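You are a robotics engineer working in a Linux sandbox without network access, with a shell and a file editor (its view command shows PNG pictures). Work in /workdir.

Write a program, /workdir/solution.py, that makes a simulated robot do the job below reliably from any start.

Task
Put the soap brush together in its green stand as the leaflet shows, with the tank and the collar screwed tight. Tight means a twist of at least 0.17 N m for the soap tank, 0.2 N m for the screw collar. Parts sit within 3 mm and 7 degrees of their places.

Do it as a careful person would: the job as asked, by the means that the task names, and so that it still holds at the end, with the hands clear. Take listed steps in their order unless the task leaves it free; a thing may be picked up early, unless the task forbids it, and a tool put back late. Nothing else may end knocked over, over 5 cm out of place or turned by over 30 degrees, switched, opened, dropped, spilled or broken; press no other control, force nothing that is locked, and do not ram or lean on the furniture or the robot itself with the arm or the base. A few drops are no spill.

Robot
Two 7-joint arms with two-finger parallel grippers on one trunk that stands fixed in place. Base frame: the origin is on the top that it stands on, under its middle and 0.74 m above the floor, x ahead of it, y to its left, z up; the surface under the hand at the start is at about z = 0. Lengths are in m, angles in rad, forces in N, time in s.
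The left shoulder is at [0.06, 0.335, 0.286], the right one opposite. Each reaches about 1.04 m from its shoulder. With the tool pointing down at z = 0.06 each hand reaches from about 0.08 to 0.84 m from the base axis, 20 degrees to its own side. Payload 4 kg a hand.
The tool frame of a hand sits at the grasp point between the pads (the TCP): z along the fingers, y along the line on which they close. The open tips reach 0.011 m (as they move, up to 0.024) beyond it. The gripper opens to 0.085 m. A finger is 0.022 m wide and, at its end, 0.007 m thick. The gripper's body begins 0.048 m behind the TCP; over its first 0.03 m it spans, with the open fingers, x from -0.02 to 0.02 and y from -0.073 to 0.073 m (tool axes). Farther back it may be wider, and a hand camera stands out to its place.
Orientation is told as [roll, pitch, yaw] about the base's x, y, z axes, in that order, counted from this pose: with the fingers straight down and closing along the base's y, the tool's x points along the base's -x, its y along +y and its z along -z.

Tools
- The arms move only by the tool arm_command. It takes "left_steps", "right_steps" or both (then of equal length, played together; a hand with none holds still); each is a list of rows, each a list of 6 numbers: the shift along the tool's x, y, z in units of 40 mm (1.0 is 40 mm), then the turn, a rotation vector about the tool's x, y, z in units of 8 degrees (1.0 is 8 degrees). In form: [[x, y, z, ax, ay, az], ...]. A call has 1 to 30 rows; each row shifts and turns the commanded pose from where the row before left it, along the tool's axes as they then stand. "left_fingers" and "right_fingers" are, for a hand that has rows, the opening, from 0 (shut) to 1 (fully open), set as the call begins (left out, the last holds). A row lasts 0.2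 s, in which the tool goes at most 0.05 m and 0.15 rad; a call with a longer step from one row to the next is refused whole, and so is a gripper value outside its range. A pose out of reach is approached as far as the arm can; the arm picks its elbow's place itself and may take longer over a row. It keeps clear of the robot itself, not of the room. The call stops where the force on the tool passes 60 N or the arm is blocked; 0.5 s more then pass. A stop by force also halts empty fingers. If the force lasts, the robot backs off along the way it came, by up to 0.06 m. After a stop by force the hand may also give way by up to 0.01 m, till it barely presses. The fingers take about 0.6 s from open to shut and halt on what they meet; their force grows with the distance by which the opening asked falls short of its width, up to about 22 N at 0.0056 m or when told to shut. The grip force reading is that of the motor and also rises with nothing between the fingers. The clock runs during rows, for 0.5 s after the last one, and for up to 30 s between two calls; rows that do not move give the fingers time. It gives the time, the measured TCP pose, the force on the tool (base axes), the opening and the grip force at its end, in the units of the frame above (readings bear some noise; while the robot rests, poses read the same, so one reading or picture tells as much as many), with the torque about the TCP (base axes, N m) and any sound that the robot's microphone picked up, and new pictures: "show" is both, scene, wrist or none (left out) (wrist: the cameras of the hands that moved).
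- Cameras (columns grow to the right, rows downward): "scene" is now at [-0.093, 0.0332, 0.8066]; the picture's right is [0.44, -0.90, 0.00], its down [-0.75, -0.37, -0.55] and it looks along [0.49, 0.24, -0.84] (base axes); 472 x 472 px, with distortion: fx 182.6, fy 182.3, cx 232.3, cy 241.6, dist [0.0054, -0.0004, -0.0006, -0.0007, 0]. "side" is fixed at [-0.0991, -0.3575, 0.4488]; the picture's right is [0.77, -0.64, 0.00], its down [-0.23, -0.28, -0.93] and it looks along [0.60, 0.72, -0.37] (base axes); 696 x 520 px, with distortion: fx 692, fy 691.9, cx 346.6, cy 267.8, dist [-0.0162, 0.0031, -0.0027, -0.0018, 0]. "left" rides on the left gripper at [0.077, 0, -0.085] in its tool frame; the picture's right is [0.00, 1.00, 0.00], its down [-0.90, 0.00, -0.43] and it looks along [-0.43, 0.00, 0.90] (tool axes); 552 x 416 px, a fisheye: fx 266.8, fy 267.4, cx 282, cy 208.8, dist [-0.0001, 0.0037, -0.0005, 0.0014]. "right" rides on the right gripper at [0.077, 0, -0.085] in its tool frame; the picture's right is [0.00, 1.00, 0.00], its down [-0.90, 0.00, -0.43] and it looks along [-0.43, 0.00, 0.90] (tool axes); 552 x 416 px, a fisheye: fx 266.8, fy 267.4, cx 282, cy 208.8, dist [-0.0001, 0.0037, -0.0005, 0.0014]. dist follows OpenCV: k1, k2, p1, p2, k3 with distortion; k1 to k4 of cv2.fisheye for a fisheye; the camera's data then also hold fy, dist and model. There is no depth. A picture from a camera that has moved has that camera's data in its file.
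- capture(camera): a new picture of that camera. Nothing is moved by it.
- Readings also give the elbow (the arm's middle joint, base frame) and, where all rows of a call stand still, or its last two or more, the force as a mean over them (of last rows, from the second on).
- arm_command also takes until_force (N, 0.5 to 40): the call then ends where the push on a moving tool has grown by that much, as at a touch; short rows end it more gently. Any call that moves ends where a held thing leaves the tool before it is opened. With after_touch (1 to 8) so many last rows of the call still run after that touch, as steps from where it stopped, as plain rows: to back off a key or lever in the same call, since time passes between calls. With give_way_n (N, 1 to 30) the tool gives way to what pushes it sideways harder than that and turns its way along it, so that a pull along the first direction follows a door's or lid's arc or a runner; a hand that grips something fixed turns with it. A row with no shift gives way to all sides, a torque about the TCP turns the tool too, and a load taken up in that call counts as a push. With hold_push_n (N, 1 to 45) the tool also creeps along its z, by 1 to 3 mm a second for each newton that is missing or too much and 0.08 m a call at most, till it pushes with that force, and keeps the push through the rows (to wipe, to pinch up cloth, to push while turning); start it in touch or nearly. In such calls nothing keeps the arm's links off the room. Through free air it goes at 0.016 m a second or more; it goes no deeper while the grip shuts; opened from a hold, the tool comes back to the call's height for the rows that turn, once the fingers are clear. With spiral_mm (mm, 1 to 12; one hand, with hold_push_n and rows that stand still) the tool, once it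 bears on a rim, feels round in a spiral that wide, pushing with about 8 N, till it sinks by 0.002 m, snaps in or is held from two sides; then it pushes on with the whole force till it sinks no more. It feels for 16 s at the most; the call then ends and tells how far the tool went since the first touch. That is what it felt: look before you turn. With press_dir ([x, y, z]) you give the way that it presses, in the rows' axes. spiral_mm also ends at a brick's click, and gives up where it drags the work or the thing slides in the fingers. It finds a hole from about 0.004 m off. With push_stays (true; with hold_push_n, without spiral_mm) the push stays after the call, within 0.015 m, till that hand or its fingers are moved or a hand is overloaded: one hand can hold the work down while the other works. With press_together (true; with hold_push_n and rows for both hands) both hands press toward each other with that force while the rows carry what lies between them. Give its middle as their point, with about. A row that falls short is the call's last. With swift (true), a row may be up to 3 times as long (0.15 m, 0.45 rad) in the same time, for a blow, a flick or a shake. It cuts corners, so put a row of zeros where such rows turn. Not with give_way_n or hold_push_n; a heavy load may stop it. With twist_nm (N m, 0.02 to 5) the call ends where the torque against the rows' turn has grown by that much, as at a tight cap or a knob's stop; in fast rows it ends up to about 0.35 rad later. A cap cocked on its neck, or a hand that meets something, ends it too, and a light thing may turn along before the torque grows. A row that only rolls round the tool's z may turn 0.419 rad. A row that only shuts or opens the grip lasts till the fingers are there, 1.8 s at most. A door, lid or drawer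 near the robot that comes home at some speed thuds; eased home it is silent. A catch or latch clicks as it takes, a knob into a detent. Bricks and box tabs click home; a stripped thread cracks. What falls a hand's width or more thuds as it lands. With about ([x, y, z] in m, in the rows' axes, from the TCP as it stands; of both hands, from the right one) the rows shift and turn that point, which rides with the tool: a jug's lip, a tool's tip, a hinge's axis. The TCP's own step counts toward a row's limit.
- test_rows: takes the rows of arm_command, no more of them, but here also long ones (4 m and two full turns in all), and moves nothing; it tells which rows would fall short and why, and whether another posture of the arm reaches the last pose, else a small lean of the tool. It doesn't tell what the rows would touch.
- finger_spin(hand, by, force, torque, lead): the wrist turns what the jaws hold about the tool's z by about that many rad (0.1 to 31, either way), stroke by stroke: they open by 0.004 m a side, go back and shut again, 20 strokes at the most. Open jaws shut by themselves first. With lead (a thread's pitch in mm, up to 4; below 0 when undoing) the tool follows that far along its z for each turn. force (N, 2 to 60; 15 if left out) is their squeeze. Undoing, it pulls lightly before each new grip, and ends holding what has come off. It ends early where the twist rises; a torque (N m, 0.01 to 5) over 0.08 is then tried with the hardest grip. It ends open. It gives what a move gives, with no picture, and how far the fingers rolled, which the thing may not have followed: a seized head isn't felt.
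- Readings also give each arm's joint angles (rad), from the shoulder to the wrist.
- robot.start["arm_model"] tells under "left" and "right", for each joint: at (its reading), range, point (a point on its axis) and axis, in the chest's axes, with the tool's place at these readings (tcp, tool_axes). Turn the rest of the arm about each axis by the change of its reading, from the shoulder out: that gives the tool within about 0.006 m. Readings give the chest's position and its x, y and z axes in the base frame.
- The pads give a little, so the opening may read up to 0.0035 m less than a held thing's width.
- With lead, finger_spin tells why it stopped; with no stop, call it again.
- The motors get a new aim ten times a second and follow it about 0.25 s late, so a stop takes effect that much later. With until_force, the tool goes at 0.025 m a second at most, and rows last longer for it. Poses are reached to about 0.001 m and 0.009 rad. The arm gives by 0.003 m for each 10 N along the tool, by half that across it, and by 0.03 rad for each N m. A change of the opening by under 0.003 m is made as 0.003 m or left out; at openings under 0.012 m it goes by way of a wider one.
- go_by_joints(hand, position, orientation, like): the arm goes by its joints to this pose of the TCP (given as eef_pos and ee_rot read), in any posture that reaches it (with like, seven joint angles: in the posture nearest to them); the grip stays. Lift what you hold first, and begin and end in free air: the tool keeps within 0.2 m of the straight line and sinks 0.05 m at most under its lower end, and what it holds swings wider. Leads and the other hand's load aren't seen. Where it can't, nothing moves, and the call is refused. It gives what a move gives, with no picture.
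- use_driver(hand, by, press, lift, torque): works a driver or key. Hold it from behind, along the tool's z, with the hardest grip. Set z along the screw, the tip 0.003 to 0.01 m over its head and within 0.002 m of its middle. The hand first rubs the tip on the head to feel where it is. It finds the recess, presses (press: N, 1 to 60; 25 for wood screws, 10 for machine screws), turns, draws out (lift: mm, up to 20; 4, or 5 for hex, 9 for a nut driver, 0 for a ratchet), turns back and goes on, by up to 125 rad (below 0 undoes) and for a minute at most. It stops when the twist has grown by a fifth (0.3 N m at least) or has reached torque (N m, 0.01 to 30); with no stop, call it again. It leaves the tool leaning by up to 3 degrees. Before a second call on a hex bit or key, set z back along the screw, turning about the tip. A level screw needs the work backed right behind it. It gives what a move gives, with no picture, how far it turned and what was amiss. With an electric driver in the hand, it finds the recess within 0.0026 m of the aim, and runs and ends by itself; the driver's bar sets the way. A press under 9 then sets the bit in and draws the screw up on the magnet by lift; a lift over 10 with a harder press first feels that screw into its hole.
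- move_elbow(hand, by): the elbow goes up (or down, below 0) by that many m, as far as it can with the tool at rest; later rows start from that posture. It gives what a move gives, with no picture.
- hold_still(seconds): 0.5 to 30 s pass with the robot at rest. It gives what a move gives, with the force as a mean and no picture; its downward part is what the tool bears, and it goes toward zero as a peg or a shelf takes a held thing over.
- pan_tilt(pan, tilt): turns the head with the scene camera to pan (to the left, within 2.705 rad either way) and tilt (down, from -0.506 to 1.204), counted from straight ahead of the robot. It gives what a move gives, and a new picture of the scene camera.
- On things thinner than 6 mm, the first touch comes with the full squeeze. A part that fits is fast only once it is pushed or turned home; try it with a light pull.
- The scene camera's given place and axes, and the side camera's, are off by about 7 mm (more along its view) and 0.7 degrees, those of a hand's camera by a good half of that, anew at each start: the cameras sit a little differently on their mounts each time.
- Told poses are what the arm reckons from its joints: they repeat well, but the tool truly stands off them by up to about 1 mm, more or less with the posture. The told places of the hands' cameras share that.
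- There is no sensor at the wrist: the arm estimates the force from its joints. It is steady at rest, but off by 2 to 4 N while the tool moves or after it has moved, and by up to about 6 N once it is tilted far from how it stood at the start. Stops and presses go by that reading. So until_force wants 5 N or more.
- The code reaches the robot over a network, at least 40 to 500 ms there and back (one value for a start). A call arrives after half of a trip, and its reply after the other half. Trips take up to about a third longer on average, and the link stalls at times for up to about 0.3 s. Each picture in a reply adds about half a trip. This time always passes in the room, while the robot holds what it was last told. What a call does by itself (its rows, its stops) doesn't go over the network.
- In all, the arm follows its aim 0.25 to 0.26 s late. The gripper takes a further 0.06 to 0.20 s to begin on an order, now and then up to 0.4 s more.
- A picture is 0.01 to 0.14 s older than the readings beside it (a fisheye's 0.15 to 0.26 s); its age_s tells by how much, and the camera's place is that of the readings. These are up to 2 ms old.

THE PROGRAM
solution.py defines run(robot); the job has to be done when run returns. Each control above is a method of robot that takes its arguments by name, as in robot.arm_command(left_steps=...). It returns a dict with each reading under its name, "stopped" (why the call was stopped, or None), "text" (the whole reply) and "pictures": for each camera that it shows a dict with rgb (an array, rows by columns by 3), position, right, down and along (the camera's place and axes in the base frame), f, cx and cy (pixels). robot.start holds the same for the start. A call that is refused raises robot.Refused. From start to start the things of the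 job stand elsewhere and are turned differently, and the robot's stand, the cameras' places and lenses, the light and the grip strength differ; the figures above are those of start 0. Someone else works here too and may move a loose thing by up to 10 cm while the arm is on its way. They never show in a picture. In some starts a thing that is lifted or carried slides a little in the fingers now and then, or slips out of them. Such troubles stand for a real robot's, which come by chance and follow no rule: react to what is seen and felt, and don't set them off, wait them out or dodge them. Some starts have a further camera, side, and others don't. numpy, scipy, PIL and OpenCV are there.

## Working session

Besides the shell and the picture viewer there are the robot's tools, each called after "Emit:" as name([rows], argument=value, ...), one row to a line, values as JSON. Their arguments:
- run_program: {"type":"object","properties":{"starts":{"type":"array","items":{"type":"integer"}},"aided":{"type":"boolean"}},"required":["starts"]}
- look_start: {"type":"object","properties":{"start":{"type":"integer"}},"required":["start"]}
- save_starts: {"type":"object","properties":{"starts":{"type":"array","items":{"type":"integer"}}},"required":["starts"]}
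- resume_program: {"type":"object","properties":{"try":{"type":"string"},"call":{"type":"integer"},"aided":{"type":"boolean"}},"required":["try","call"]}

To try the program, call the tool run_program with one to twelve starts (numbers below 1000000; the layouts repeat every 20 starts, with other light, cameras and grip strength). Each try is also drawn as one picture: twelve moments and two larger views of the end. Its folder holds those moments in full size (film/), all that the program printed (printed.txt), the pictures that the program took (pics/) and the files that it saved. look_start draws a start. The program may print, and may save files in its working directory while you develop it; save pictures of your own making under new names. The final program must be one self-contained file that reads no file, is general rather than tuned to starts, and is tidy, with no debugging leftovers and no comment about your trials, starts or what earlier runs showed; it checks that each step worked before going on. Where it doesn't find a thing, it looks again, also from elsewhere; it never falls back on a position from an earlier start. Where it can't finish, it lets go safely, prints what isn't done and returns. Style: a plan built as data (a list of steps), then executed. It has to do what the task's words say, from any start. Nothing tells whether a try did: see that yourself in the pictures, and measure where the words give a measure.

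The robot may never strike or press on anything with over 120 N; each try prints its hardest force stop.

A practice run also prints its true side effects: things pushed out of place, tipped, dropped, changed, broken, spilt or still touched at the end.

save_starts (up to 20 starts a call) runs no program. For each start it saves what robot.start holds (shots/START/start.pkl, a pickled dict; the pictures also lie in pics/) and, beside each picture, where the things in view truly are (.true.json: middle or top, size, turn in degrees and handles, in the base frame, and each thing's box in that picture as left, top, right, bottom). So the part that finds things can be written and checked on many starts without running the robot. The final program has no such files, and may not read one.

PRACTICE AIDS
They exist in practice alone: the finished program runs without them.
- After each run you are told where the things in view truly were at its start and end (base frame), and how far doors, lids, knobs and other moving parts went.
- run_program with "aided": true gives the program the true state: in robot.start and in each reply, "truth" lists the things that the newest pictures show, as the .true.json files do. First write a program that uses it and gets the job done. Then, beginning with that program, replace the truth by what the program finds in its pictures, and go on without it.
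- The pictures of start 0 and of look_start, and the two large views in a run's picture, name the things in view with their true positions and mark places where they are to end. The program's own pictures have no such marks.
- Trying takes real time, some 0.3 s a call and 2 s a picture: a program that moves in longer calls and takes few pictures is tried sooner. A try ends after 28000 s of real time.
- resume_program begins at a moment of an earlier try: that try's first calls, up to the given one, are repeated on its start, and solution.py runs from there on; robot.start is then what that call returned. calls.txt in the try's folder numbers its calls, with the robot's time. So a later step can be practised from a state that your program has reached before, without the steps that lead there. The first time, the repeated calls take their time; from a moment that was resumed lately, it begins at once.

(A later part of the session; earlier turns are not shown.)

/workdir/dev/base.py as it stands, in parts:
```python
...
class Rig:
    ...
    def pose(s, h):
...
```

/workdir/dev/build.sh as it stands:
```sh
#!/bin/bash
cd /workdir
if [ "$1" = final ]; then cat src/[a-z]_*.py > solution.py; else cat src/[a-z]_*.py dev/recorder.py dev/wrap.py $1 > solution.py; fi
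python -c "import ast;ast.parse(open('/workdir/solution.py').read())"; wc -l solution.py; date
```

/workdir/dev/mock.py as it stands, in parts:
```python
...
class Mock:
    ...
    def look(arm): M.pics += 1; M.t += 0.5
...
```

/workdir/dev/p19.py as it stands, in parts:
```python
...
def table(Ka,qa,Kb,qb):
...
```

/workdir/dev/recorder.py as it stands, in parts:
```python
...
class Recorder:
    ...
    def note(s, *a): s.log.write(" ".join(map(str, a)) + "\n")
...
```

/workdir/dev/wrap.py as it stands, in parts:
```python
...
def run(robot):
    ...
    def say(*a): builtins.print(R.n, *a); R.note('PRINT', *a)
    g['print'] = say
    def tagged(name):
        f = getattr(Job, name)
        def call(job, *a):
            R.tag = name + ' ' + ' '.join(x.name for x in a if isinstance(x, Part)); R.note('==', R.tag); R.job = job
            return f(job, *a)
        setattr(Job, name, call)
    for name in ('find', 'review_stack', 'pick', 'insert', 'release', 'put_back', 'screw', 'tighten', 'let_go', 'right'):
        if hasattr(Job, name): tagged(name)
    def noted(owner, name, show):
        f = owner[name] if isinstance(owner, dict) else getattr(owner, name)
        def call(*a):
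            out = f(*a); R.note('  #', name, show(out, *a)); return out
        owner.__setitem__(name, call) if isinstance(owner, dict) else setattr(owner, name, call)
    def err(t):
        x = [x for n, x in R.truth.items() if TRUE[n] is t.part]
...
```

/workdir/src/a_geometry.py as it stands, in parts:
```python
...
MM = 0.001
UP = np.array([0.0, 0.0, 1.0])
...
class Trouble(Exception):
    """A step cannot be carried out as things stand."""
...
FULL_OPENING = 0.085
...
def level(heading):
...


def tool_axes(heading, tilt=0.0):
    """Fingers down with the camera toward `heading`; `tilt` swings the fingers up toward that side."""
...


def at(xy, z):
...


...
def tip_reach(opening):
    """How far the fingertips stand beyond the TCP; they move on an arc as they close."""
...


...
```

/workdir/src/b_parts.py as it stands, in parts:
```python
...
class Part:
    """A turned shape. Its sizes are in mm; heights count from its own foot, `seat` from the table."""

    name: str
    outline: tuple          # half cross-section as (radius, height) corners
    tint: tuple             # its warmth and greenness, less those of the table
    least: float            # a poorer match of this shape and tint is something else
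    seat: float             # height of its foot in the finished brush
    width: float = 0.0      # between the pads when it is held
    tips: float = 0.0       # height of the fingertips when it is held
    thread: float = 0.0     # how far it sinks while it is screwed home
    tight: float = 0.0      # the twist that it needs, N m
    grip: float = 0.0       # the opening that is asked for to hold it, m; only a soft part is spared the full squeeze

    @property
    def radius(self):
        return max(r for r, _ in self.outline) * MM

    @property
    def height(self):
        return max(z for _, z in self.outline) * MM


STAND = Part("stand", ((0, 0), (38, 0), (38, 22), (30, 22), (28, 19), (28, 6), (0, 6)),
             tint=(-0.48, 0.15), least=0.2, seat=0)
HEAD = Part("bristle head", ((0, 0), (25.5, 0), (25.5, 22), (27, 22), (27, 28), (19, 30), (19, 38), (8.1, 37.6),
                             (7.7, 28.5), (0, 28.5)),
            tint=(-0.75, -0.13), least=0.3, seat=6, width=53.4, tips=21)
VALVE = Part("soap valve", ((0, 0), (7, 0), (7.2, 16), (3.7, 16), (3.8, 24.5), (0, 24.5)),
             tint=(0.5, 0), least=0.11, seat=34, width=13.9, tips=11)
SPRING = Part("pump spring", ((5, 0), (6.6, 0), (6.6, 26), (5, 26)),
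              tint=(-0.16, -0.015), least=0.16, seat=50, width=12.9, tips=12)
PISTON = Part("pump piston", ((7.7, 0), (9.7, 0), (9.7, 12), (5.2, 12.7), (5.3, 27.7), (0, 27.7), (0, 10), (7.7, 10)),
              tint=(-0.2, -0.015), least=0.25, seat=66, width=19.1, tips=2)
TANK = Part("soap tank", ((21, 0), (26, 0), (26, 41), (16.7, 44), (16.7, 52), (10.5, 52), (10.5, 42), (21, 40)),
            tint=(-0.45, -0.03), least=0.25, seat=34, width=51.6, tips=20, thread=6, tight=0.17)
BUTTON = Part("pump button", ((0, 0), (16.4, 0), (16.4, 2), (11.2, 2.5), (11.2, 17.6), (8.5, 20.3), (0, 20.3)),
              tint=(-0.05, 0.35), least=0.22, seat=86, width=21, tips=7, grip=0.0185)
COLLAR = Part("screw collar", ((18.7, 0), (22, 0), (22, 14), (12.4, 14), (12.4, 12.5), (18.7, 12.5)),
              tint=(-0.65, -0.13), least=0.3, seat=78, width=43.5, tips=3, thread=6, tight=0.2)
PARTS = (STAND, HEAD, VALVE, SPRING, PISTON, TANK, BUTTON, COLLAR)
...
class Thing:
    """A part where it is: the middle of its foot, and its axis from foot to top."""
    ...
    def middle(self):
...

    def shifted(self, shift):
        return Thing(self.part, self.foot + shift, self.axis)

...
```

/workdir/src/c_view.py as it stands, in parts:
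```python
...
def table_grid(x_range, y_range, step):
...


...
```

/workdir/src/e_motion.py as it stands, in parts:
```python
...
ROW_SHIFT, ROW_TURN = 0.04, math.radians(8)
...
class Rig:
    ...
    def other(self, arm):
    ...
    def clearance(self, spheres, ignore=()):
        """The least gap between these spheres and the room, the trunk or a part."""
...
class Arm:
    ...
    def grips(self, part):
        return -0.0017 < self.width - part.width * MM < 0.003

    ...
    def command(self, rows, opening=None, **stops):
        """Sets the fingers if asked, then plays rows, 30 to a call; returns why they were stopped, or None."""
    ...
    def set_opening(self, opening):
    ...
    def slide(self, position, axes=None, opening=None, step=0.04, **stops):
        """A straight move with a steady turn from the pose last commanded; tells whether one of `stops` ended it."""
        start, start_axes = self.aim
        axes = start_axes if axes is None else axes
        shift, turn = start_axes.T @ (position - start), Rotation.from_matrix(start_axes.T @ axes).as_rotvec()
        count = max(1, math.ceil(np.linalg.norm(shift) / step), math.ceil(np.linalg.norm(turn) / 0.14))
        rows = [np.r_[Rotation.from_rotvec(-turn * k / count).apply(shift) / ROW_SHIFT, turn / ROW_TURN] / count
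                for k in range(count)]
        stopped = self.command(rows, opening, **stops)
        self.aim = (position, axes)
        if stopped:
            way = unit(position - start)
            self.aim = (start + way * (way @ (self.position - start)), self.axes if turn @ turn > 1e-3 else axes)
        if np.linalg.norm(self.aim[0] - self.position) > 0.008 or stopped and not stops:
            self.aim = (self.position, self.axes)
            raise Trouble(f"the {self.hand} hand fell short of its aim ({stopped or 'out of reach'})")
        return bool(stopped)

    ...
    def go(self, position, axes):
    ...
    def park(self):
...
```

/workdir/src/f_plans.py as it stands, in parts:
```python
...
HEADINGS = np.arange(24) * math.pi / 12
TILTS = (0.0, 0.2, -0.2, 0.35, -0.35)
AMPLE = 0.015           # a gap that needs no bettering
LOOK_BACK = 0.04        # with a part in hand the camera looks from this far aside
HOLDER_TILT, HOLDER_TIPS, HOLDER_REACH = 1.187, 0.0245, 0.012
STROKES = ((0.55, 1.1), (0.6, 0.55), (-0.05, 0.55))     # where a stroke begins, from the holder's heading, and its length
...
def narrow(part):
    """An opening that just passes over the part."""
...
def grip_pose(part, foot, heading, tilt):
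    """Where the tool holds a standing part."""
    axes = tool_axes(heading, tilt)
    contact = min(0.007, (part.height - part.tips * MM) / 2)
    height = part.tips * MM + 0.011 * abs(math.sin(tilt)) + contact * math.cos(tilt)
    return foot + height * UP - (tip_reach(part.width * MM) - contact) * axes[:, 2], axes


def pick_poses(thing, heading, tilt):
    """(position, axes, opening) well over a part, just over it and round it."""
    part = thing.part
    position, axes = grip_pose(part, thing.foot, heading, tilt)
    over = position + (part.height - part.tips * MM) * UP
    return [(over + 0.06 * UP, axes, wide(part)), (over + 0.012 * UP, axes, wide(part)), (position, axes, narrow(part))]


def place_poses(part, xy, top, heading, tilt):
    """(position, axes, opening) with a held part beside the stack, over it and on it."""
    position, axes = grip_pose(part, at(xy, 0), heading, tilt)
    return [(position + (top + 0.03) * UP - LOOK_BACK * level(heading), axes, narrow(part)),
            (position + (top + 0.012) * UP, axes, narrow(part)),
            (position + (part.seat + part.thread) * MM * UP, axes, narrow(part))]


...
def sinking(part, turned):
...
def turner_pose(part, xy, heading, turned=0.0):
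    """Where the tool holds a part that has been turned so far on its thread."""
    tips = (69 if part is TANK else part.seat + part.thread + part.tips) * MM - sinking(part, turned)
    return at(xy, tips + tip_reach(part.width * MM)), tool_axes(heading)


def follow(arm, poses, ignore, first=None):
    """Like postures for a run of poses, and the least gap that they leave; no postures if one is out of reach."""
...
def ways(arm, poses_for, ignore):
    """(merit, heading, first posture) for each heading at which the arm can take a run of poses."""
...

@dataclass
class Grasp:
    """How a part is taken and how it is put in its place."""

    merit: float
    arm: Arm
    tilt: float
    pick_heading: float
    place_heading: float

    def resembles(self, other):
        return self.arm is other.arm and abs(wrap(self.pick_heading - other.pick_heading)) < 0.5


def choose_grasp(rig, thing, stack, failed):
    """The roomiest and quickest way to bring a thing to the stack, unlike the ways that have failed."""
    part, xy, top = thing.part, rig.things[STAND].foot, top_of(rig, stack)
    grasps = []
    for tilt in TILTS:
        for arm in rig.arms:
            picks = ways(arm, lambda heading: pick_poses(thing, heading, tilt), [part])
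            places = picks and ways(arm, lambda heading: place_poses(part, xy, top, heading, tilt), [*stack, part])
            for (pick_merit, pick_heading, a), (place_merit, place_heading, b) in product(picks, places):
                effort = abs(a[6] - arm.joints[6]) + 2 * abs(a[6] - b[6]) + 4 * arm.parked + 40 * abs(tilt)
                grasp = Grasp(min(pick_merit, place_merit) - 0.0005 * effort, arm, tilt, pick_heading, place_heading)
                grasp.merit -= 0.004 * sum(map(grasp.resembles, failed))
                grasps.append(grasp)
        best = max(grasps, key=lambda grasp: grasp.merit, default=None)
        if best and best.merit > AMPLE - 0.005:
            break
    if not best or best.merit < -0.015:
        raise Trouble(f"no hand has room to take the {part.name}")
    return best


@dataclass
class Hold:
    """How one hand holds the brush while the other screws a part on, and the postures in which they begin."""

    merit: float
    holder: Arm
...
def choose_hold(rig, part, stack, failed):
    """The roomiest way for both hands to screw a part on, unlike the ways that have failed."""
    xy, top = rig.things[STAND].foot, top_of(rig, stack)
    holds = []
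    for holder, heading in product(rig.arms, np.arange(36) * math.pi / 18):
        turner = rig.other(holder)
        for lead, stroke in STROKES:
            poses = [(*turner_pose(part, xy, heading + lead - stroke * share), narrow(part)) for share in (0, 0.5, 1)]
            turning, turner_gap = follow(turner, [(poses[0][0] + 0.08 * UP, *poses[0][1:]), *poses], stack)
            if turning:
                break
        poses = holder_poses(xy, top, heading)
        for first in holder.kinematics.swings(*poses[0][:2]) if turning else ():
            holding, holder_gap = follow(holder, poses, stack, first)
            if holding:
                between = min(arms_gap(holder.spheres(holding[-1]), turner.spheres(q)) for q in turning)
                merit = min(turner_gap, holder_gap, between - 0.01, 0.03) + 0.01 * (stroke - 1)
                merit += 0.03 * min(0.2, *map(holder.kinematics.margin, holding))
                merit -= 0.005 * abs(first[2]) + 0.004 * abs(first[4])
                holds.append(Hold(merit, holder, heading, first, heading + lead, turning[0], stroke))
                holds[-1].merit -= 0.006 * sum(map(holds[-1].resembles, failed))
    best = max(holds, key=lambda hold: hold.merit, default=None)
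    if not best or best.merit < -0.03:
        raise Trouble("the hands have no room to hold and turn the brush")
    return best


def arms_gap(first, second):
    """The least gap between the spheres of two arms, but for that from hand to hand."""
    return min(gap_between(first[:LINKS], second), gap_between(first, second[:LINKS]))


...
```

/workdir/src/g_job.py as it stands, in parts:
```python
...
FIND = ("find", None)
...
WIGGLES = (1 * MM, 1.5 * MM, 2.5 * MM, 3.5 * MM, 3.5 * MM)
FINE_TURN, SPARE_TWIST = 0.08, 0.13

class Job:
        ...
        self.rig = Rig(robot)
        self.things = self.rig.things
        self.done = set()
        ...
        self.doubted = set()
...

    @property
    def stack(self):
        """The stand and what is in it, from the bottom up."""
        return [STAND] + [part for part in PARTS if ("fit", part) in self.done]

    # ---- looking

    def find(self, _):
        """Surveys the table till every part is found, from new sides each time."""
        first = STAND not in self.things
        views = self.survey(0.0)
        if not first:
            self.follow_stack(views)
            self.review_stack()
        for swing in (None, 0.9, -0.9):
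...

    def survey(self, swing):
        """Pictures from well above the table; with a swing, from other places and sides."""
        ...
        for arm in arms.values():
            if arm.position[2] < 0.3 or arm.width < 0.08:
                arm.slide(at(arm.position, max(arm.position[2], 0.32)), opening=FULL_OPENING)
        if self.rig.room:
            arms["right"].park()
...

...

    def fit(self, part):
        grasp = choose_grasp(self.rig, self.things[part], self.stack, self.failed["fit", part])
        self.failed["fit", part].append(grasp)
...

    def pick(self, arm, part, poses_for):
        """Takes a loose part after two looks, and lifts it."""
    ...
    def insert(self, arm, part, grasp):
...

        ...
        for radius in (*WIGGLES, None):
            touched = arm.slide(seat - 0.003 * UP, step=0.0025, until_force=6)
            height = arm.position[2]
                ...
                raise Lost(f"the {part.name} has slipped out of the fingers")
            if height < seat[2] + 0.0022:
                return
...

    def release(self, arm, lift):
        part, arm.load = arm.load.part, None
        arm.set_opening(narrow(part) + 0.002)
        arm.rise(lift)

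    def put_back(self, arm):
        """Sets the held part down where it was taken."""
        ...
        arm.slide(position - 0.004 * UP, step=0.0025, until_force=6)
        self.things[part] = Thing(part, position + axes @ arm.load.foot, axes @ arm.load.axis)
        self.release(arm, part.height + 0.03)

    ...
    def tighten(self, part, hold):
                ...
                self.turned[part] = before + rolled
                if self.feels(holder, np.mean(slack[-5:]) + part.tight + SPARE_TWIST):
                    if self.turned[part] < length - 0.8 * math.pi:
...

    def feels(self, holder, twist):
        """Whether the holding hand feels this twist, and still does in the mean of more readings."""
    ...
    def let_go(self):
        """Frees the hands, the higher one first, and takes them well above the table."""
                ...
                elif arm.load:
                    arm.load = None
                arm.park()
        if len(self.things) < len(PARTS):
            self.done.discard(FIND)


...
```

```bash
cd /workdir && python - <<'E'
p='src/e_motion.py'; s=open(p).read()
old=s[s.index("        shift, turn = start_axes.T @ (position - start)"):s.index("        stopped = self.command(rows, opening, **stops)")]
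new='''        turn = Rotation.from_matrix(start_axes.T @ axes).as_rotvec()
        count = max(1, math.ceil(np.linalg.norm(position - start) / step), math.ceil(np.linalg.norm(turn) / 0.14))
        shifts = np.diff(np.linspace(start, position, count + 1).round(4), axis=0)      # the arm aims in 0.1 mm
        rows = [np.r_[Rotation.from_rotvec(-turn * k / count).apply(shift @ start_axes) / ROW_SHIFT,
                      turn / count / ROW_TURN] for k, shift in enumerate(shifts)]
'''
s=s.replace(old,new)
s=s.replace("return -0.0017 < self.width - part.width * MM < 0.003","return part.width * MM - 0.0017 < self.width < 2 * part.radius + 0.003")
open(p,'w').write(s)

p='src/b_parts.py'; s=open(p).read()
s=s.replace('''    thread: float = 0.0 ''','''    waist: float = 0.0      # the height at which the fingertips aim when it has fallen over
    leans: tuple = (90, 180)    # how far its axis is off upright when it has fallen over, degrees
    thread: float = 0.0 ''')
s=s.replace("width=53.4, tips=21)","width=53.4, tips=21, waist=21)")
s=s.replace("width=13.9, tips=11)","width=13.9, tips=11, waist=14, leans=(90,))")
s=s.replace("width=12.9, tips=12)","width=12.9, tips=12, waist=14, leans=(90,))")
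s=s.replace("width=19.1, tips=2)","width=19.1, tips=2, waist=14, leans=(90, 106, 180))")
s=s.replace("width=51.6, tips=20, thread=6","width=51.6, tips=20, waist=24, thread=6")
s=s.replace("width=21, tips=7, grip=0.0185)","width=21, tips=7, waist=15, leans=(108, 180), grip=0.0185)")
s=s.replace("width=43.5, tips=3, thread=6","width=43.5, tips=3, waist=13, thread=6")
s=s.replace('''    def shifted(self, shift):''','''    @property
    def lean(self):
        return math.acos(np.clip(self.axis[2], -1, 1))

    @property
    def heading(self):
        return math.atan2(self.axis[1], self.axis[0])

    @property
    def bottom(self):
        """The height of its lowest point."""
        return self.foot[2] + min(z * self.axis[2] - r * math.sin(self.lean) for r, z in self.part.outline) * MM

    def shifted(self, shift):''')
s+='''

def resting(part, xy, lean, heading):
    """A part on the table with its middle over a point, its top leaning toward `heading`."""
    thing = Thing(part, np.zeros(3), math.sin(lean) * level(heading) + math.cos(lean) * UP)
    return thing.shifted(at(xy[:2] - thing.middle[:2], -thing.bottom))
'''
open(p,'w').write(s)

p='src/f_plans.py'; s=open(p).read()
s=s.replace("HOLDER_TILT, HOLDER_TIPS, HOLDER_REACH = 1.187, 0.0245, 0.012","HOLDER_TILT, HOLDER_TIPS, HOLDER_REACH = 1.187, 0.0245, 0.009\nTURNER_TIPS = 0.068     # lower fingertips would meet those of the holding hand\nFLATTEST = 1.24         # the most tilt with which a hand can set a part on the table")
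s=s.replace('''    tips = (69 if part is TANK else part.seat + part.thread + part.tips) * MM - sinking(part, turned)
''','''    tips = max(TURNER_TIPS, (part.seat + part.thread + part.tips) * MM - sinking(part, turned))
''')
s=s.replace('''def place_poses(''','''def fallen_poses(thing, bearing, tilt):
    """Like poses for a part that has fallen over; `bearing` counts from the way its top points."""
    part, axes = thing.part, tool_axes(thing.heading + bearing, tilt)
    waist = thing.foot + part.waist * MM * thing.axis
    depth = min(0.006, (waist[2] - 0.0015 - 0.011 * abs(math.sin(tilt))) / math.cos(tilt))
    position = waist + (depth - tip_reach(part.width * MM)) * axes[:, 2]
    over = position + (2 * thing.middle[2] - waist[2] + 0.008) * UP
    span = 2 * part.radius
    return [(over + rise * UP, axes, min(FULL_OPENING, span + 0.026)) for rise in (0.06, 0.012)] + [
        (position, axes, span + 0.014)]


def rest_pose(load, xy, axes):
    """Where the tool is when its load, or a fingertip, comes down on a spot of the table."""
    thing = Thing(load.part, axes @ load.foot, axes @ load.axis)
    fingertips = tip_reach(load.part.width * MM) * axes[2, 2] - 0.011 * abs(axes[2, 0])
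    return at(xy[:2] - thing.middle[:2], -min(thing.bottom, fingertips))


def place_poses(''')
s=s.replace('''@dataclass
class Hold:''','''@dataclass
class Lift:
    """How a fallen part is taken, and the tilt with which it is then set down."""

    merit: float
    arm: Arm
    bearing: float
    tilt: float
    end_tilt: float

    def resembles(self, other):
        return (self.arm, self.bearing) == (other.arm, other.bearing)


def choose_lift(rig, thing, failed):
    """The roomiest way to turn a fallen part toward upright, or else to move it to where there is more room."""
    inverted, lifts = thing.lean > 3, []
    for arm, bearing, tilt in product(rig.arms, HEADINGS if inverted else (0, math.pi), (-0.5, *TILTS)):
        postures, gap = follow(arm, fallen_poses(thing, bearing, tilt), [thing.part])
        wanted = tilt + (math.pi / 2 if inverted else thing.lean)
        turns = (inverted or bearing == 0) and wanted < FLATTEST + 0.35
        if postures:
            merit = min(gap, 0.008) - (0.005 * abs(wanted - FLATTEST) if turns else 0.008 + 0.005 * abs(tilt))
            merit += 0.002 * min(0.5, *map(arm.kinematics.margin, postures))
            lifts.append(Lift(merit, arm, bearing, tilt, min(wanted, FLATTEST) if turns else tilt))
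    return best_of(lifts, failed, f"no hand has room to take the fallen {thing.part.name}")


def choose_spot(arm, tilt):
    """The pose in which to set the held part down with this tilt, near by and with room all round."""
    rig, radius, poses = arm.rig, arm.load.part.radius, []
    for spot in table_grid((0.26, 0.48), (-0.04, 0.38), 0.04).reshape(-1, 3):
        def poses_for(heading):
            axes = tool_axes(heading, tilt)
            return [(rest_pose(arm.load, spot, axes) + rise * UP, axes, 2 * radius + 0.016) for rise in (0.06, 0)]

        room = min(rig.clearance(np.array([[*spot, radius]]) + [0, 0, 0.01, 0]), 0.06)
        for merit, heading, posture in ways(arm, poses_for, []) if room > 0.02 else ():
            effort = abs(posture - arm.joints).sum() + 10 * np.linalg.norm(spot - arm.position)
            poses.append((merit + 0.3 * room - 0.001 * effort, poses_for(heading)[1][:2]))
    if not poses:
        raise Trouble("there is no free spot on the table")
    return max(poses, key=lambda pose: pose[0])[1]


@dataclass
class Hold:''')
s=s.replace('''@dataclass
class Grasp:''','''def best_of(options, failed, complaint):
    """The option of most merit, unlike those that have failed, among those that leave room enough."""
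    options = [option for option in options if option.merit > -0.02]
    if not options:
        raise Trouble(complaint)
    return max(options, key=lambda option: option.merit - 0.004 * sum(map(option.resembles, failed)))


@dataclass
class Grasp:''')
old=s[s.index("                grasp = Grasp(min(pick_merit"):s.index("@dataclass\nclass Lift")]
new='''                merit = min(pick_merit, place_merit) - 0.0005 * effort
                grasps.append(Grasp(merit, arm, tilt, pick_heading, place_heading))
        if any(grasp.merit > AMPLE - 0.005 for grasp in grasps):
            break
    return best_of(grasps, failed, f"no hand has room to take the {part.name}")


'''
s=s.replace(old,new)
old=s[s.index("                holds[-1].merit -= 0.006"):s.index("def arms_gap")]
s=s.replace(old,'''    return best_of(holds, failed, "the hands have no room to hold and turn the brush")


''')
s=s.replace("+ 0.01 * (stroke - 1)","+ 0.01 * stroke")
open(p,'w').write(s)

p='src/g_job.py'; s=open(p).read()
s=s.replace("FINE_TURN, SPARE_TWIST = 0.08, 0.13","FINE_TURN = 0.08")
s=s.replace('''                if self.feels(holder, np.mean(slack[-5:]) + part.tight + SPARE_TWIST):''','''                spare = np.interp(self.turned[part] - length, (0.5, 2), (0.18, 0.08))   # weak fingers slip sooner
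                if self.feels(holder, np.mean(slack[-5:]) + part.tight + spare):''')
s=s.replace('''    def fit(self, part):
        grasp =''','''    def stand_up(self, part):
        """Brings a fallen part a step nearer to standing upright."""
        lift = choose_lift(self.rig, self.things[part], self.failed["lift", part])
        self.failed["lift", part].append(lift)
        self.rig.other(lift.arm).park()
        self.pick(lift.arm, part, lambda thing: fallen_poses(thing, lift.bearing, lift.tilt))
        self.failed["lift", part].pop()
        self.origin = choose_spot(lift.arm, lift.end_tilt)
        self.put_back(lift.arm)

    def fit(self, part):
        for _ in range(4):
            if self.things[part].lean:
                self.stand_up(part)
        grasp =''')
s=s.replace('''        self.things[part] = Thing(part, position + axes @ arm.load.foot, axes @ arm.load.axis)
''','''        held = Thing(part, position + axes @ arm.load.foot, axes @ arm.load.axis)
        lean = min(np.radians([0, *part.leans]), key=lambda lean: abs(lean - held.lean))
        self.things[part] = resting(part, held.middle, lean, held.heading)
''')
s=s.replace('''        part, arm.load = arm.load.part, None
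        arm.set_opening(narrow(part) + 0.002)
''','''        arm.load = None
        arm.set_opening(arm.width + 0.016)
''')
s=s.replace("self.release(arm, part.height + 0.03)","self.release(arm, max(part.height, 2 * part.radius) + 0.03)")
open(p,'w').write(s)
E
cat > dev/lay.py <<'E'

def meddle(R):
    """lays the parts down (and on their heads), and takes surveys and close looks"""
    global PLAN
    def lay(job, part):
        thing = job.things[part]; rig = job.rig
        if not thing.lean:
            opts = [(m, arm, h) for arm in rig.arms for m, h, q in ways(arm, lambda h: pick_poses(thing, h, -0.33), [part])]
            m, arm, h = max(opts, key=lambda o: o[0] - 0.002 * o[1].parked)
            poses = lambda t: pick_poses(t, h, -0.33)
        else:
            opts = [(g, arm) for arm in rig.arms for q, g in [follow(arm, fallen_poses(thing, math.pi, -0.33), [part])] if q]
            m, arm = max(opts, key=lambda o: o[0]); poses = lambda t: fallen_poses(t, math.pi, -0.33)
        rig.other(arm).park(); job.pick(arm, part, poses)
        job.origin = choose_spot(arm, FLATTEST); job.put_back(arm)
    def looks(job, _):
        job.survey(0.0)
        for part in PARTS[1:]:
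            thing = job.things[part]; R.tag = 'close ' + part.name
            try:
                lift = choose_lift(job.rig, thing, []); job.rig.other(lift.arm).park(); P = fallen_poses(thing, lift.bearing, lift.tilt)
                R.note('LIFT', part.name, lift.arm.hand, lift.merit, lift.bearing, lift.tilt, lift.end_tilt, np.round(thing.middle * 1000), thing.lean, thing.heading)
                lift.arm.set_opening(P[0][2]); lift.arm.go(*P[0][:2]); lift.arm.look(); lift.arm.slide(P[1][0] + 0.01 * UP); lift.arm.look(); lift.arm.slide(P[0][0])
            except Trouble as t: R.note('SKIP', t)
    Job.lay = Job.flip = lay; Job.looks = Job.looks2 = looks
    def check(job, view, target=None):
        t = job.things[target]; job.things[target] = fit(view, t, 0.008)[0]
    Job.check_loose = check
    PLAN = [FIND] + [('lay', p) for p in PARTS[1:]] + [('looks', STAND)] + [('flip', p) for p in (HEAD, TANK, BUTTON, COLLAR, PISTON)] + [('looks2', STAND)]
    globals()['ATTEMPTS'] = 2
E
sed -i "s/'tighten', 'let_go', 'right')/'tighten', 'let_go', 'stand_up')/" dev/wrap.py
python dev/mock.py dev/rooms.pkl 2 11 5; dev/build.sh dev/lay.py
```

```text
The brush is put together and screwed tight.
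2 t=680 calls 283 pics 44 cpu 7 r15 r18 r17 r18 r18 HOLD-l29/q3=0.0,q5=2.6,s0.6 hops6 r16 hops7 r17 HOLD-l29/q3=0.0,q5=2.6,s0.6 hops6 hops6
The brush is put together and screwed tight.
11 t=716 calls 288 pics 44 cpu 7 r15 r17 r16 r17 r17 HOLD-l12/q3=0.0,q5=2.7,s0.6 hops9 r15 hops7 r17 HOLD-l10/q3=0.0,q5=2.7,s0.6 hops11 hops6
The brush is put together and screwed tight.
5 t=583 calls 223 pics 44 cpu 5 l17 r16 r18 r(-0.20)11 r17 HOLD-l43/q3=-0.6,q5=-0.0,s1.1 l17 l17 HOLD-l43/q3=-0.6,q5=-0.0,s1.1
1636 solution.py
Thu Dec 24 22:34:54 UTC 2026
```

Emit:
run_program(starts=[46,56], aided=true)

```text
start 46: the program ran to its end; ended at 258 s after 129 calls; force stops 0; side effects: none; picture: runs/031_start46/film.png
truly, at the start (base frame, m): brush stand middle [0.376, 0.261, 0.011], turned -146.0 degrees; bristle head middle [0.384, 0.135, 0.019], turned 70.0 degrees; soap valve middle [0.547, 0.413, 0.013], turned 152.0 degrees; pump spring middle [0.262, 0.09, 0.013], turned -19.0 degrees; pump piston middle [0.32, 0.063, 0.014], turned 144.0 degrees; pump button middle [0.4, 0.048, 0.01], turned 111.0 degrees; soap tank middle [0.15, 0.225, 0.026], turned 86.0 degrees; screw collar middle [0.252, 0.27, 0.007], turned 9.0 degrees; caddy divider middle [0.328, -0.143, 0.081], turned 0.0 degrees; plate hoop middle [0.328, -0.173, 0.052], turned -90.0 degrees; plate hoop middle [0.328, -0.203, 0.052], turned -90.0 degrees; leaflet middle [0.599, 0.14, 0.133], turned -86.0 degrees; olive slice middle [0.411, 0.56, 0.021], turned -90.0 degrees; plate hoop middle [0.328, -0.233, 0.052], turned -90.0 degrees; salami slice middle [0.329, 0.56, 0.021], turned -90.0 degrees; garlic dip middle [0.494, 0.595, 0.024], turned -90.0 degrees
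truly, at the end (base frame, m): brush stand middle [0.376, 0.261, 0.011], turned -146.0 degrees; bristle head middle [0.31, -0.05, 0.027], turned 127.0 degrees; soap valve middle [0.549, 0.414, 0.013], turned 151.0 degrees; pump spring middle [0.262, 0.09, 0.013], turned -19.0 degrees; pump piston middle [0.32, 0.063, 0.014], turned 144.0 degrees; pump button middle [0.4, 0.048, 0.01], turned 111.0 degrees; soap tank middle [0.15, 0.225, 0.026], turned 86.0 degrees; screw collar middle [0.252, 0.27, 0.007], turned 9.0 degrees; plate hoop middle [0.328, -0.323, 0.052], turned -90.0 degrees; salami slice middle [0.329, 0.56, 0.021], turned -90.0 degrees; plate hoop middle [0.328, -0.293, 0.052], turned -90.0 degrees; drainer base middle [0.373, -0.525, 0.016], turned -90.0 degrees; olive slice middle [0.411, 0.56, 0.021], turned -90.0 degrees; plate hoop middle [0.328, -0.263, 0.052], turned -90.0 degrees; garlic dip middle [0.494, 0.595, 0.024], turned -90.0 degrees; serving board middle [0.429, 0.56, 0.005], turned -90.0 degrees
53 Setback: the fingers did not close on the soap valve.
89 Setback: the right hand fell short of its aim (out of reach).
126 Setback: the right hand fell short of its aim (out of reach).
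129 Not done: lay the soap valve, lay the pump spring, lay the pump piston, lay the soap tank, lay the pump button, lay the screw collar, looks the stand, flip the bristle head, flip the soap tank, flip the pump button, flip the screw collar, flip the pump piston, looks2 the stand.
129 t=258 wall=275

start 56: the program ran to its end; ended at 513 s after 221 calls; force stops 0; side effects: none; picture: runs/031_start56/film.png
truly, at the start (base frame, m): brush stand middle [0.428, 0.189, 0.011], turned -76.0 degrees; bristle head middle [0.276, 0.151, 0.019], turned -173.0 degrees; soap valve middle [0.338, 0.299, 0.013], turned -56.0 degrees; pump spring middle [0.311, 0.094, 0.013], turned -35.0 degrees; pump piston middle [0.391, 0.057, 0.014], turned -125.0 degrees; pump button middle [0.29, 0.031, 0.01], turned 69.0 degrees; soap tank middle [0.217, -0.028, 0.026], turned 97.0 degrees; screw collar middle [0.476, 0.032, 0.007], turned -117.0 degrees; caddy divider middle [0.328, -0.193, 0.081], turned 0.0 degrees; pesto dip middle [0.534, 0.475, 0.024], turned -90.0 degrees; olive slice middle [0.411, 0.51, 0.021], turned -90.0 degrees; plate hoop middle [0.328, -0.223, 0.052], turned -90.0 degrees; garlic dip middle [0.494, 0.545, 0.024], turned -90.0 degrees; serving board middle [0.429, 0.51, 0.005], turned -90.0 degrees; leaflet middle [0.632, 0.12, 0.133], turned -90.0 degrees; salami slice middle [0.329, 0.51, 0.021], turned -90.0 degrees
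truly, at the end (base frame, m): brush stand middle [0.428, 0.189, 0.011], turned -76.0 degrees; bristle head middle [0.255, 0.364, 0.027], turned -16.0 degrees; soap valve middle [0.337, 0.299, 0.013], turned -55.0 degrees; pump spring middle [0.311, 0.094, 0.013], turned -35.0 degrees; pump piston middle [0.391, 0.057, 0.014], turned -125.0 degrees; pump button middle [0.29, 0.031, 0.01], turned 69.0 degrees; soap tank middle [0.217, -0.028, 0.026], turned 97.0 degrees; screw collar middle [0.476, 0.032, 0.007], turned -117.0 degrees; plate hoop middle [0.328, -0.373, 0.052], turned -90.0 degrees; plate hoop middle [0.328, -0.343, 0.052], turned -90.0 degrees; plate hoop middle [0.328, -0.313, 0.052], turned -90.0 degrees; plate hoop middle [0.328, -0.283, 0.052], turned -90.0 degrees; drainer base middle [0.373, -0.575, 0.016], turned -90.0 degrees; salami slice middle [0.329, 0.51, 0.021], turned -90.0 degrees; long rail middle [0.226, -0.41, 0.005], turned -90.0 degrees; plate hoop middle [0.328, -0.253, 0.052], turned -90.0 degrees
49 Setback: the fingers did not close on the soap valve.
134 Setback: the bristle head is nowhere to be seen.
218 Setback: the bristle head is nowhere to be seen.
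221 Not done: lay the soap valve, lay the pump spring, lay the pump piston, lay the soap tank, lay the pump button, lay the screw collar, looks the stand, flip the bristle head, flip the soap tank, flip the pump button, flip the screw collar, flip the pump piston, looks2 the stand.
221 t=513 wall=570
```

```bash
cd /workdir && for r in 46 56; do echo "--- $r"; sed -n '/== pick bristle/,/Setback/p' runs/031_start$r/log.txt | head -42 | cut -c1-190; done; grep -B6 -A2 "fell short" runs/031_start46/log.txt | head -12 | cut -c1-190
```

```text
--- 46
== pick bristle head
26 t47 arm l 2 fingers=0.934 329.9 169.9 300.2 r 0.003 0.003 1.576 F 1.2 -0.2 1.3 Tz 0.19 w 0.0792 0.0 q3 -0.084   
27 t49 go_ l 0  382.0 131.0 120.8 r 0.004 -0.33 1.311 F 1.6 1.0 1.5 Tz 0.12 w 0.0792 0.1 q3 -0.031   
28 PIC left pick bristle head wall 62 
29 t50 arm l 3 fingers=0.934 381.9 131.9 72.7 r 0.005 -0.33 1.311 F 0.7 0.4 1.1 Tz 0.22 w 0.0792 0.1 q3 -0.014   
30 PIC left pick bristle head wall 64 
31 t53 arm l 2 force=8 fingers=0.793 381.8 131.3 43.7 r 0.004 -0.33 1.311 F 0.2 0.8 1.8 Tz 0.17 w 0.0672 0.0 q3 0.0   
32 t54 arm l 2 fingers=0 382.2 131.2 44.1 r 0.002 -0.33 1.311 F 1.0 1.0 1.9 Tz 0.18 w 0.0536 33.6 q3 0.002   head(383,135,19,70,0)
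33 t55 arm l 2  382.0 131.1 119.4 r 0.002 -0.328 1.311 F 1.3 1.2 -0.7 Tz -0.14 w 0.0536 33.7 q3 -0.047   head(383,135,94,70,0)
== put_back 
34 t57 go_ l 0  381.6 132.0 130.2 r 0.002 -0.33 1.309 F 1.2 -1.3 0.3 Tz -0.11 w 0.0536 33.9 q3 -0.052   head(383,136,105,70,0)
35 t62 go_ l 0  367.6 76.0 110.2 r -0.728 -0.199 2.358 F 1.2 -0.7 1.2 Tz 0.14 w 0.0536 34.0 q3 -0.045   head(380,88,91,119,41)
36 t68 go_ l 0  278.8 -52.6 81.3 r 0.005 1.239 -2.612 F -0.3 -0.6 -0.2 Tz 0.03 w 0.0532 32.1 q3 0.026   head(301,-40,76,122,90)
37 t69 arm l 1  278.4 -52.7 46.7 r 0.005 1.241 -2.612 F -0.9 -0.8 -2.1 Tz 0.09 w 0.0532 31.6 q3 0.033   head(301,-40,41,121,90)
38 t71 arm l 8 force=6 278.5 -52.4 32.2 r 0.003 1.239 -2.615 F -0.1 0.5 1.2 Tz 0.28 w 0.0532 32.0 q3 0.037 STOP in row 8 (left hand): force  head(301,-39,27,122,90)
== release 
39 t73 arm l 2 fingers=0.814 278.5 -52.2 32.3 r 0.009 1.239 -2.609 F 0.2 2.7 0.8 Tz 0.11 w 0.0696 0.1 q3 0.037   head(310,-50,27,127,87)
40 t74 arm l 3  278.2 -52.5 116.3 r 0.003 1.237 -2.616 F 0.3 -1.2 -0.3 Tz -0.09 w 0.0696 0.0 q3 0.045   
== pick soap valve
41 t75 arm l 2 fingers=0.469 278.2 -52.5 116.1 r 0.002 1.239 -2.615 F 0.0 -0.5 -1.4 Tz -0.14 w 0.0396 0.0 q3 0.047   
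42 t76 go_ l 0  278.4 -52.4 129.5 r 0.002 1.237 -2.616 F 1.0 0.1 -0.7 Tz -0.23 w 0.0396 0.1 q3 0.049   
43 t78 go_ l 0  368.0 101.2 154.6 r -0.202 0.928 -2.093 F -0.1 1.0 0.9 Tz 0.09 w 0.0396 0.0 q3 0.077   
44 t80 go_ l 0  391.7 215.7 188.5 r -0.317 0.567 -1.555 F -0.5 -1.2 0.5 Tz -0.23 w 0.0396 0.0 q3 0.086   
45 t82 go_ l 0  411.5 303.4 245.6 r -0.355 0.152 -1.028 F -0.2 -0.8 1.0 Tz 0.01 w 0.0396 0.0 q3 0.087   
46 t84 go_ l 0  542.7 418.1 340.1 r 0.002 -0.328 -0.784 F -0.4 0.6 -0.4 Tz -0.22 w 0.0396 0.0 q3 0.033   
47 t87 go_ l 0  543.0 417.4 110.5 r -0.001 -0.333 -0.789 F 1.4 1.2 0.1 Tz 0.09 w 0.0396 0.1 q3 0.007   
48 PIC left pick soap valve wall 101 
49 t88 arm l 3 fingers=0.469 542.1 417.5 63.6 r -0.001 -0.333 -0.789 F -0.5 0.2 -0.7 Tz 0.12 w 0.0396 0.0 q3 -0.037   
50 PIC left pick soap valve wall 102 
51 t89 arm l 1  544.7 417.0 63.5 r -0.001 -0.333 -0.789 F 0.2 -0.7 -1.4 Tz 0.1 w 0.0396 0.1 q3 -0.031   
52 t91 arm l 2 force=8 fingers=0.328 544.9 417.0 38.0 r -0.001 -0.333 -0.789 F 0.3 -0.6 -0.6 Tz 0.01 w 0.0276 0.0 q3 -0.059   
53 t92 arm l 2 fingers=0 545.7 418.2 40.9 r 0.004 -0.334 -0.789 F 0.8 1.4 5.1 Tz 0.06 w 0.0072 33.9 q3 -0.058   valve(550,414,13,151,1)
PRINT Setback: the fingers did not close on the soap valve.
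--- 56
== pick bristle head
26 t50 arm l 2 fingers=0.934 330.1 170.3 300.3 r -0.002 -0.003 1.569 F -1.2 0.7 3.5 Tz 0.03 w 0.0793 0.1 q3 -0.061   
27 t54 go_ l 0  278.2 148.1 121.3 r -0.001 -0.33 2.353 F -1.3 0.5 3.2 Tz 0.19 w 0.0793 0.0 q3 0.01   
28 PIC left pick bristle head wall 68 
29 t56 arm l 3 fingers=0.934 278.7 147.7 72.7 r 0.0 -0.332 2.353 F -1.1 2.5 3.7 Tz 0.22 w 0.0793 0.1 q3 0.009   
30 PIC left pick bristle head wall 70 
31 t58 arm l 2 force=8 fingers=0.793 278.8 147.6 43.8 r 0.0 -0.332 2.353 F -1.6 0.7 2.2 Tz 0.15 w 0.0673 0.0 q3 0.007   
32 t60 arm l 2 fingers=0 278.9 147.5 44.2 r 0.0 -0.33 2.353 F -1.3 0.6 2.3 Tz 0.15 w 0.0532 34.3 q3 0.007   
33 t60 arm l 2  278.3 147.7 119.6 r 0.0 -0.328 2.353 F -2.1 0.8 2.2 Tz -0.07 w 0.0532 34.6 q3 -0.002   head(276,151,94,-173,0)
== put_back 
34 t66 go_ l 0  230.0 261.0 71.8 r 0.82 -0.117 0.297 F 0.1 0.1 5.1 Tz 0.11 w 0.0532 34.5 q3 -0.009   head(223,279,54,70,47)
35 t72 go_ l 0  253.4 335.7 81.1 r 0.002 1.241 -1.831 F 0.9 -0.7 1.3 Tz 0.14 w 0.0532 35.1 q3 -0.059   head(260,361,76,-15,90)
36 t72 arm l 1  253.6 336.7 45.8 r 0.005 1.243 -1.829 F -1.8 1.0 3.0 Tz 0.1 w 0.0532 35.0 q3 -0.098   head(260,361,41,-15,90)
37 t75 arm l 8 force=6 253.6 336.0 31.4 r 0.003 1.241 -1.829 F -0.4 0.8 4.0 Tz 0.1 w 0.0532 34.0 q3 -0.098 STOP in row 8 (left hand): force  head(260,361,27,-15,90)
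== release 
38 t76 arm l 2 fingers=0.814 253.6 336.1 31.4 r 0.005 1.241 -1.829 F -0.8 0.8 3.1 Tz 0.1 w 0.0688 0.0 q3 -0.098   head(255,364,27,-16,87)
39 t77 arm l 3  253.0 336.3 115.5 r 0.003 1.236 -1.831 F -0.5 -0.9 2.8 Tz -0.09 w 0.0688 0.0 q3 -0.271   
== pick soap valve
40 t79 arm l 2 fingers=0.469 253.2 336.2 115.2 r 0.005 1.239 -1.829 F -0.4 -0.8 3.1 Tz -0.03 w 0.04 0.1 q3 -0.269   
41 t80 go_ l 0  253.2 336.9 129.7 r 0.005 1.237 -1.829 F 0.1 0.9 3.1 Tz 0.0 w 0.04 0.1 q3 -0.312   
42 t85 go_ l 0  222.0 320.3 108.6 r 0.855 -0.14 0.693 F -0.8 1.3 2.2 Tz 0.09 w 0.04 0.2 q3 -0.117   
43 t90 go_ l 0  342.8 299.7 130.0 r -0.002 -0.332 -3.136 F -0.3 2.6 2.9 Tz 0.07 w 0.04 0.1 q3 0.028   
44 t91 go_ l 0  343.2 299.4 111.4 r -0.002 -0.333 -3.138 F -0.1 1.6 3.4 Tz 0.28 w 0.04 0.0 q3 0.026   
45 PIC left pick soap valve wall 104 
46 t92 arm l 3 fingers=0.469 343.0 298.5 62.8 r -0.002 -0.335 -3.138 F -1.9 0.8 2.9 Tz 0.17 w 0.04 0.0 q3 0.021   
47 PIC left pick soap valve wall 106 
48 t95 arm l 2 force=8 fingers=0.328 343.8 298.7 37.7 r -0.002 -0.333 -3.138 F -1.2 0.9 4.1 Tz 0.22 w 0.028 0.1 q3 0.019   
49 t96 arm l 2 fingers=0 344.8 298.5 40.0 r 0.002 -0.332 -3.14 F -0.6 -0.4 9.7 Tz 0.01 w 0.0073 35.1 q3 0.017   valve(338,299,13,-56,2)
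PRINT Setback: the fingers did not close on the soap valve.
86 t166 go_ r 0  351.8 216.1 279.4 r 0.002 -0.004 -2.881 F 0.7 1.5 -0.6 Tz -0.04 w 0.0852 0.1 q3 -0.019   
87 t167 go_ r 0  375.4 259.6 107.1 r 0.002 -0.004 -2.881 F 0.8 -0.2 0.9 Tz 0.12 w 0.0852 0.1 q3 -0.014   
88 PIC right review_stack  wall 181 
  # fit_stacked stand [-0.6  0.4  0. ] 0.62 0.83
  # sight stand[-0.6  0.4  0. ] tank[-0.5  0.2  0. ] button[-0.5  0.   0.2] collar[-0.2 -0.   0. ] valve[-0.5  0.1 -0.7] spring[-0.8  1.2  0. ] piston[-0.7 -0.2 -0.2]
89 t174 arm r 7 fingers=1 375.2 258.5 284.1 r -0.002 0.0 -2.881 F -0.1 0.1 -0.4 Tz -0.06 w 0.0852 0.1 q3 -0.002  ['right hand out of reach, approached as far as the arm can: row 7 (row 7: jo
PRINT Setback: the right hand fell short of its aim (out of reach).
== let_go 
90 t176 go_ r 0  564.3 -20.2 350.3 r -0.005 0.002 2.85 F -0.3 0.6 0.4 Tz -0.05 w 0.0852 0.1 q3 0.035   
--
124 t244 go_ r 0  375.6 260.9 106.7 r 0.0 0.002 -2.882 F -0.3 0.1 0.4 Tz 0.18 w 0.0852 0.0 q3 -0.009   
125 PIC right review_stack  wall 259 
```

```bash
cd /workdir && python - <<'E'
p='src/f_plans.py'; s=open(p).read()
old=s[s.index("    contact = min(0.007"):s.index("def pick_poses")]
new='''    height = max(part.tips * MM, 0.002 + 0.011 * abs(math.sin(tilt)))
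    return foot + height * UP - tip_reach(part.width * MM) * axes[:, 2], axes


'''
s=s.replace(old,new)
open(p,'w').write(s)
p='src/b_parts.py'; s=open(p).read()
s=s.replace('''    waist: float = 0.0 ''','''    guide: float = 0.0      # how far it goes down into or over the part below it
    waist: float = 0.0 ''')
for a,b in (("tips=21,","tips=21, guide=16,"),("tips=11,","tips=11, guide=10,"),("tips=12,","tips=12, guide=8,"),("tips=2,","tips=2, guide=10,"),("tips=20,","tips=20, guide=4.4,"),("tips=7,","tips=7, guide=7,"),("tips=3,","tips=3, guide=4.4,")):
    assert s.count(a)==1; s=s.replace(a,b)
open(p,'w').write(s)
p='src/g_job.py'; s=open(p).read()
s=s.replace("if height < seat[2] + 0.0022:","if height < seat[2] + min(part.guide / 2, 4.5) * MM:")
s=s.replace("touched = arm.slide(seat","arm.slide(seat")
s=s.replace('''            if arm.position[2] < 0.3 or arm.width < 0.08:
                arm.slide(at(arm.position, max(arm.position[2], 0.32)), opening=FULL_OPENING)
''','''            arm.set_opening(FULL_OPENING)
            if not self.rig.room and arm.position[2] < 0.3:
                arm.slide(at(arm.position, 0.32))
''')
open(p,'w').write(s)
p='dev/lay.py'; s=open(p).read()
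s=s.replace("    Job.lay = Job.flip = lay;","""    def safe(job, part):
        old = job.things[part]
        try: lay(job, part)
        except Trouble as t:
            R.note('FAILED', t); job.things.setdefault(part, old); job.let_go()
    Job.lay = Job.flip = safe;""")
s=s.replace("fit(view, t, 0.008)","fit(view, t, 0.02 if t.lean else 0.006)")
open(p,'w').write(s)
E
dev/build.sh dev/lay.py
```

```text
1642 solution.py
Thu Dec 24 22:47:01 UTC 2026
```

Emit:
run_program(starts=[46,56], aided=true)

```text
start 46: the program ran to its end; ended at 856 s after 494 calls; force stops 0; side effects: none; picture: runs/032_start46/film.png
truly, at the start (base frame, m): brush stand middle [0.376, 0.261, 0.011], turned -146.0 degrees; bristle head middle [0.384, 0.135, 0.019], turned 70.0 degrees; soap valve middle [0.547, 0.413, 0.013], turned 152.0 degrees; pump spring middle [0.262, 0.09, 0.013], turned -19.0 degrees; pump piston middle [0.32, 0.063, 0.014], turned 144.0 degrees; pump button middle [0.4, 0.048, 0.01], turned 111.0 degrees; soap tank middle [0.15, 0.225, 0.026], turned 86.0 degrees; screw collar middle [0.252, 0.27, 0.007], turned 9.0 degrees; caddy divider middle [0.328, -0.143, 0.081], turned 0.0 degrees; plate hoop middle [0.328, -0.173, 0.052], turned -90.0 degrees; plate hoop middle [0.328, -0.203, 0.052], turned -90.0 degrees; leaflet middle [0.599, 0.14, 0.133], turned -86.0 degrees; olive slice middle [0.411, 0.56, 0.021], turned -90.0 degrees; plate hoop middle [0.328, -0.233, 0.052], turned -90.0 degrees; salami slice middle [0.329, 0.56, 0.021], turned -90.0 degrees; garlic dip middle [0.494, 0.595, 0.024], turned -90.0 degrees
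truly, at the end (base frame, m): 
494 The brush is put together and screwed tight.
494 t=856 wall=994

start 56: the program ran to its end; ended at 498 s after 218 calls; force stops 0; side effects: none; picture: runs/032_start56/film.png
truly, at the start (base frame, m): brush stand middle [0.428, 0.189, 0.011], turned -76.0 degrees; bristle head middle [0.276, 0.151, 0.019], turned -173.0 degrees; soap valve middle [0.338, 0.299, 0.013], turned -56.0 degrees; pump spring middle [0.311, 0.094, 0.013], turned -35.0 degrees; pump piston middle [0.391, 0.057, 0.014], turned -125.0 degrees; pump button middle [0.29, 0.031, 0.01], turned 69.0 degrees; soap tank middle [0.217, -0.028, 0.026], turned 97.0 degrees; screw collar middle [0.476, 0.032, 0.007], turned -117.0 degrees; caddy divider middle [0.328, -0.193, 0.081], turned 0.0 degrees; pesto dip middle [0.534, 0.475, 0.024], turned -90.0 degrees; olive slice middle [0.411, 0.51, 0.021], turned -90.0 degrees; plate hoop middle [0.328, -0.223, 0.052], turned -90.0 degrees; garlic dip middle [0.494, 0.545, 0.024], turned -90.0 degrees; serving board middle [0.429, 0.51, 0.005], turned -90.0 degrees; leaflet middle [0.632, 0.12, 0.133], turned -90.0 degrees; salami slice middle [0.329, 0.51, 0.021], turned -90.0 degrees
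truly, at the end (base frame, m): brush stand middle [0.428, 0.189, 0.011], turned -76.0 degrees; bristle head middle [0.418, -0.365, 0.027], turned 17.0 degrees; soap valve middle [0.338, 0.299, 0.013], turned -56.0 degrees; pump spring middle [0.311, 0.094, 0.013], turned -35.0 degrees; pump piston middle [0.391, 0.057, 0.014], turned -125.0 degrees; pump button middle [0.29, 0.031, 0.01], turned 69.0 degrees; soap tank middle [0.217, -0.028, 0.026], turned 97.0 degrees; screw collar middle [0.476, 0.032, 0.007], turned -117.0 degrees; plate hoop middle [0.328, -0.373, 0.052], turned -90.0 degrees; plate hoop middle [0.328, -0.343, 0.052], turned -90.0 degrees; plate hoop middle [0.328, -0.313, 0.052], turned -90.0 degrees; plate hoop middle [0.328, -0.283, 0.052], turned -90.0 degrees; salami slice middle [0.329, 0.51, 0.021], turned -90.0 degrees; drainer base middle [0.373, -0.575, 0.016], turned -90.0 degrees; plate hoop middle [0.328, -0.254, 0.052], turned -90.0 degrees; long rail middle [0.226, -0.41, 0.005], turned -90.0 degrees
37 Setback: it found no way there; nothing moved.
126 Setback: the bristle head is nowhere to be seen.
215 Setback: the bristle head is nowhere to be seen.
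218 Not done: lay the bristle head, lay the soap valve, lay the pump spring, lay the pump piston, lay the soap tank, lay the pump button, lay the screw collar, looks the stand, flip the bristle head, flip the soap tank, flip the pump button, flip the screw collar, flip the pump piston, looks2 the stand.
218 t=498 wall=515
```

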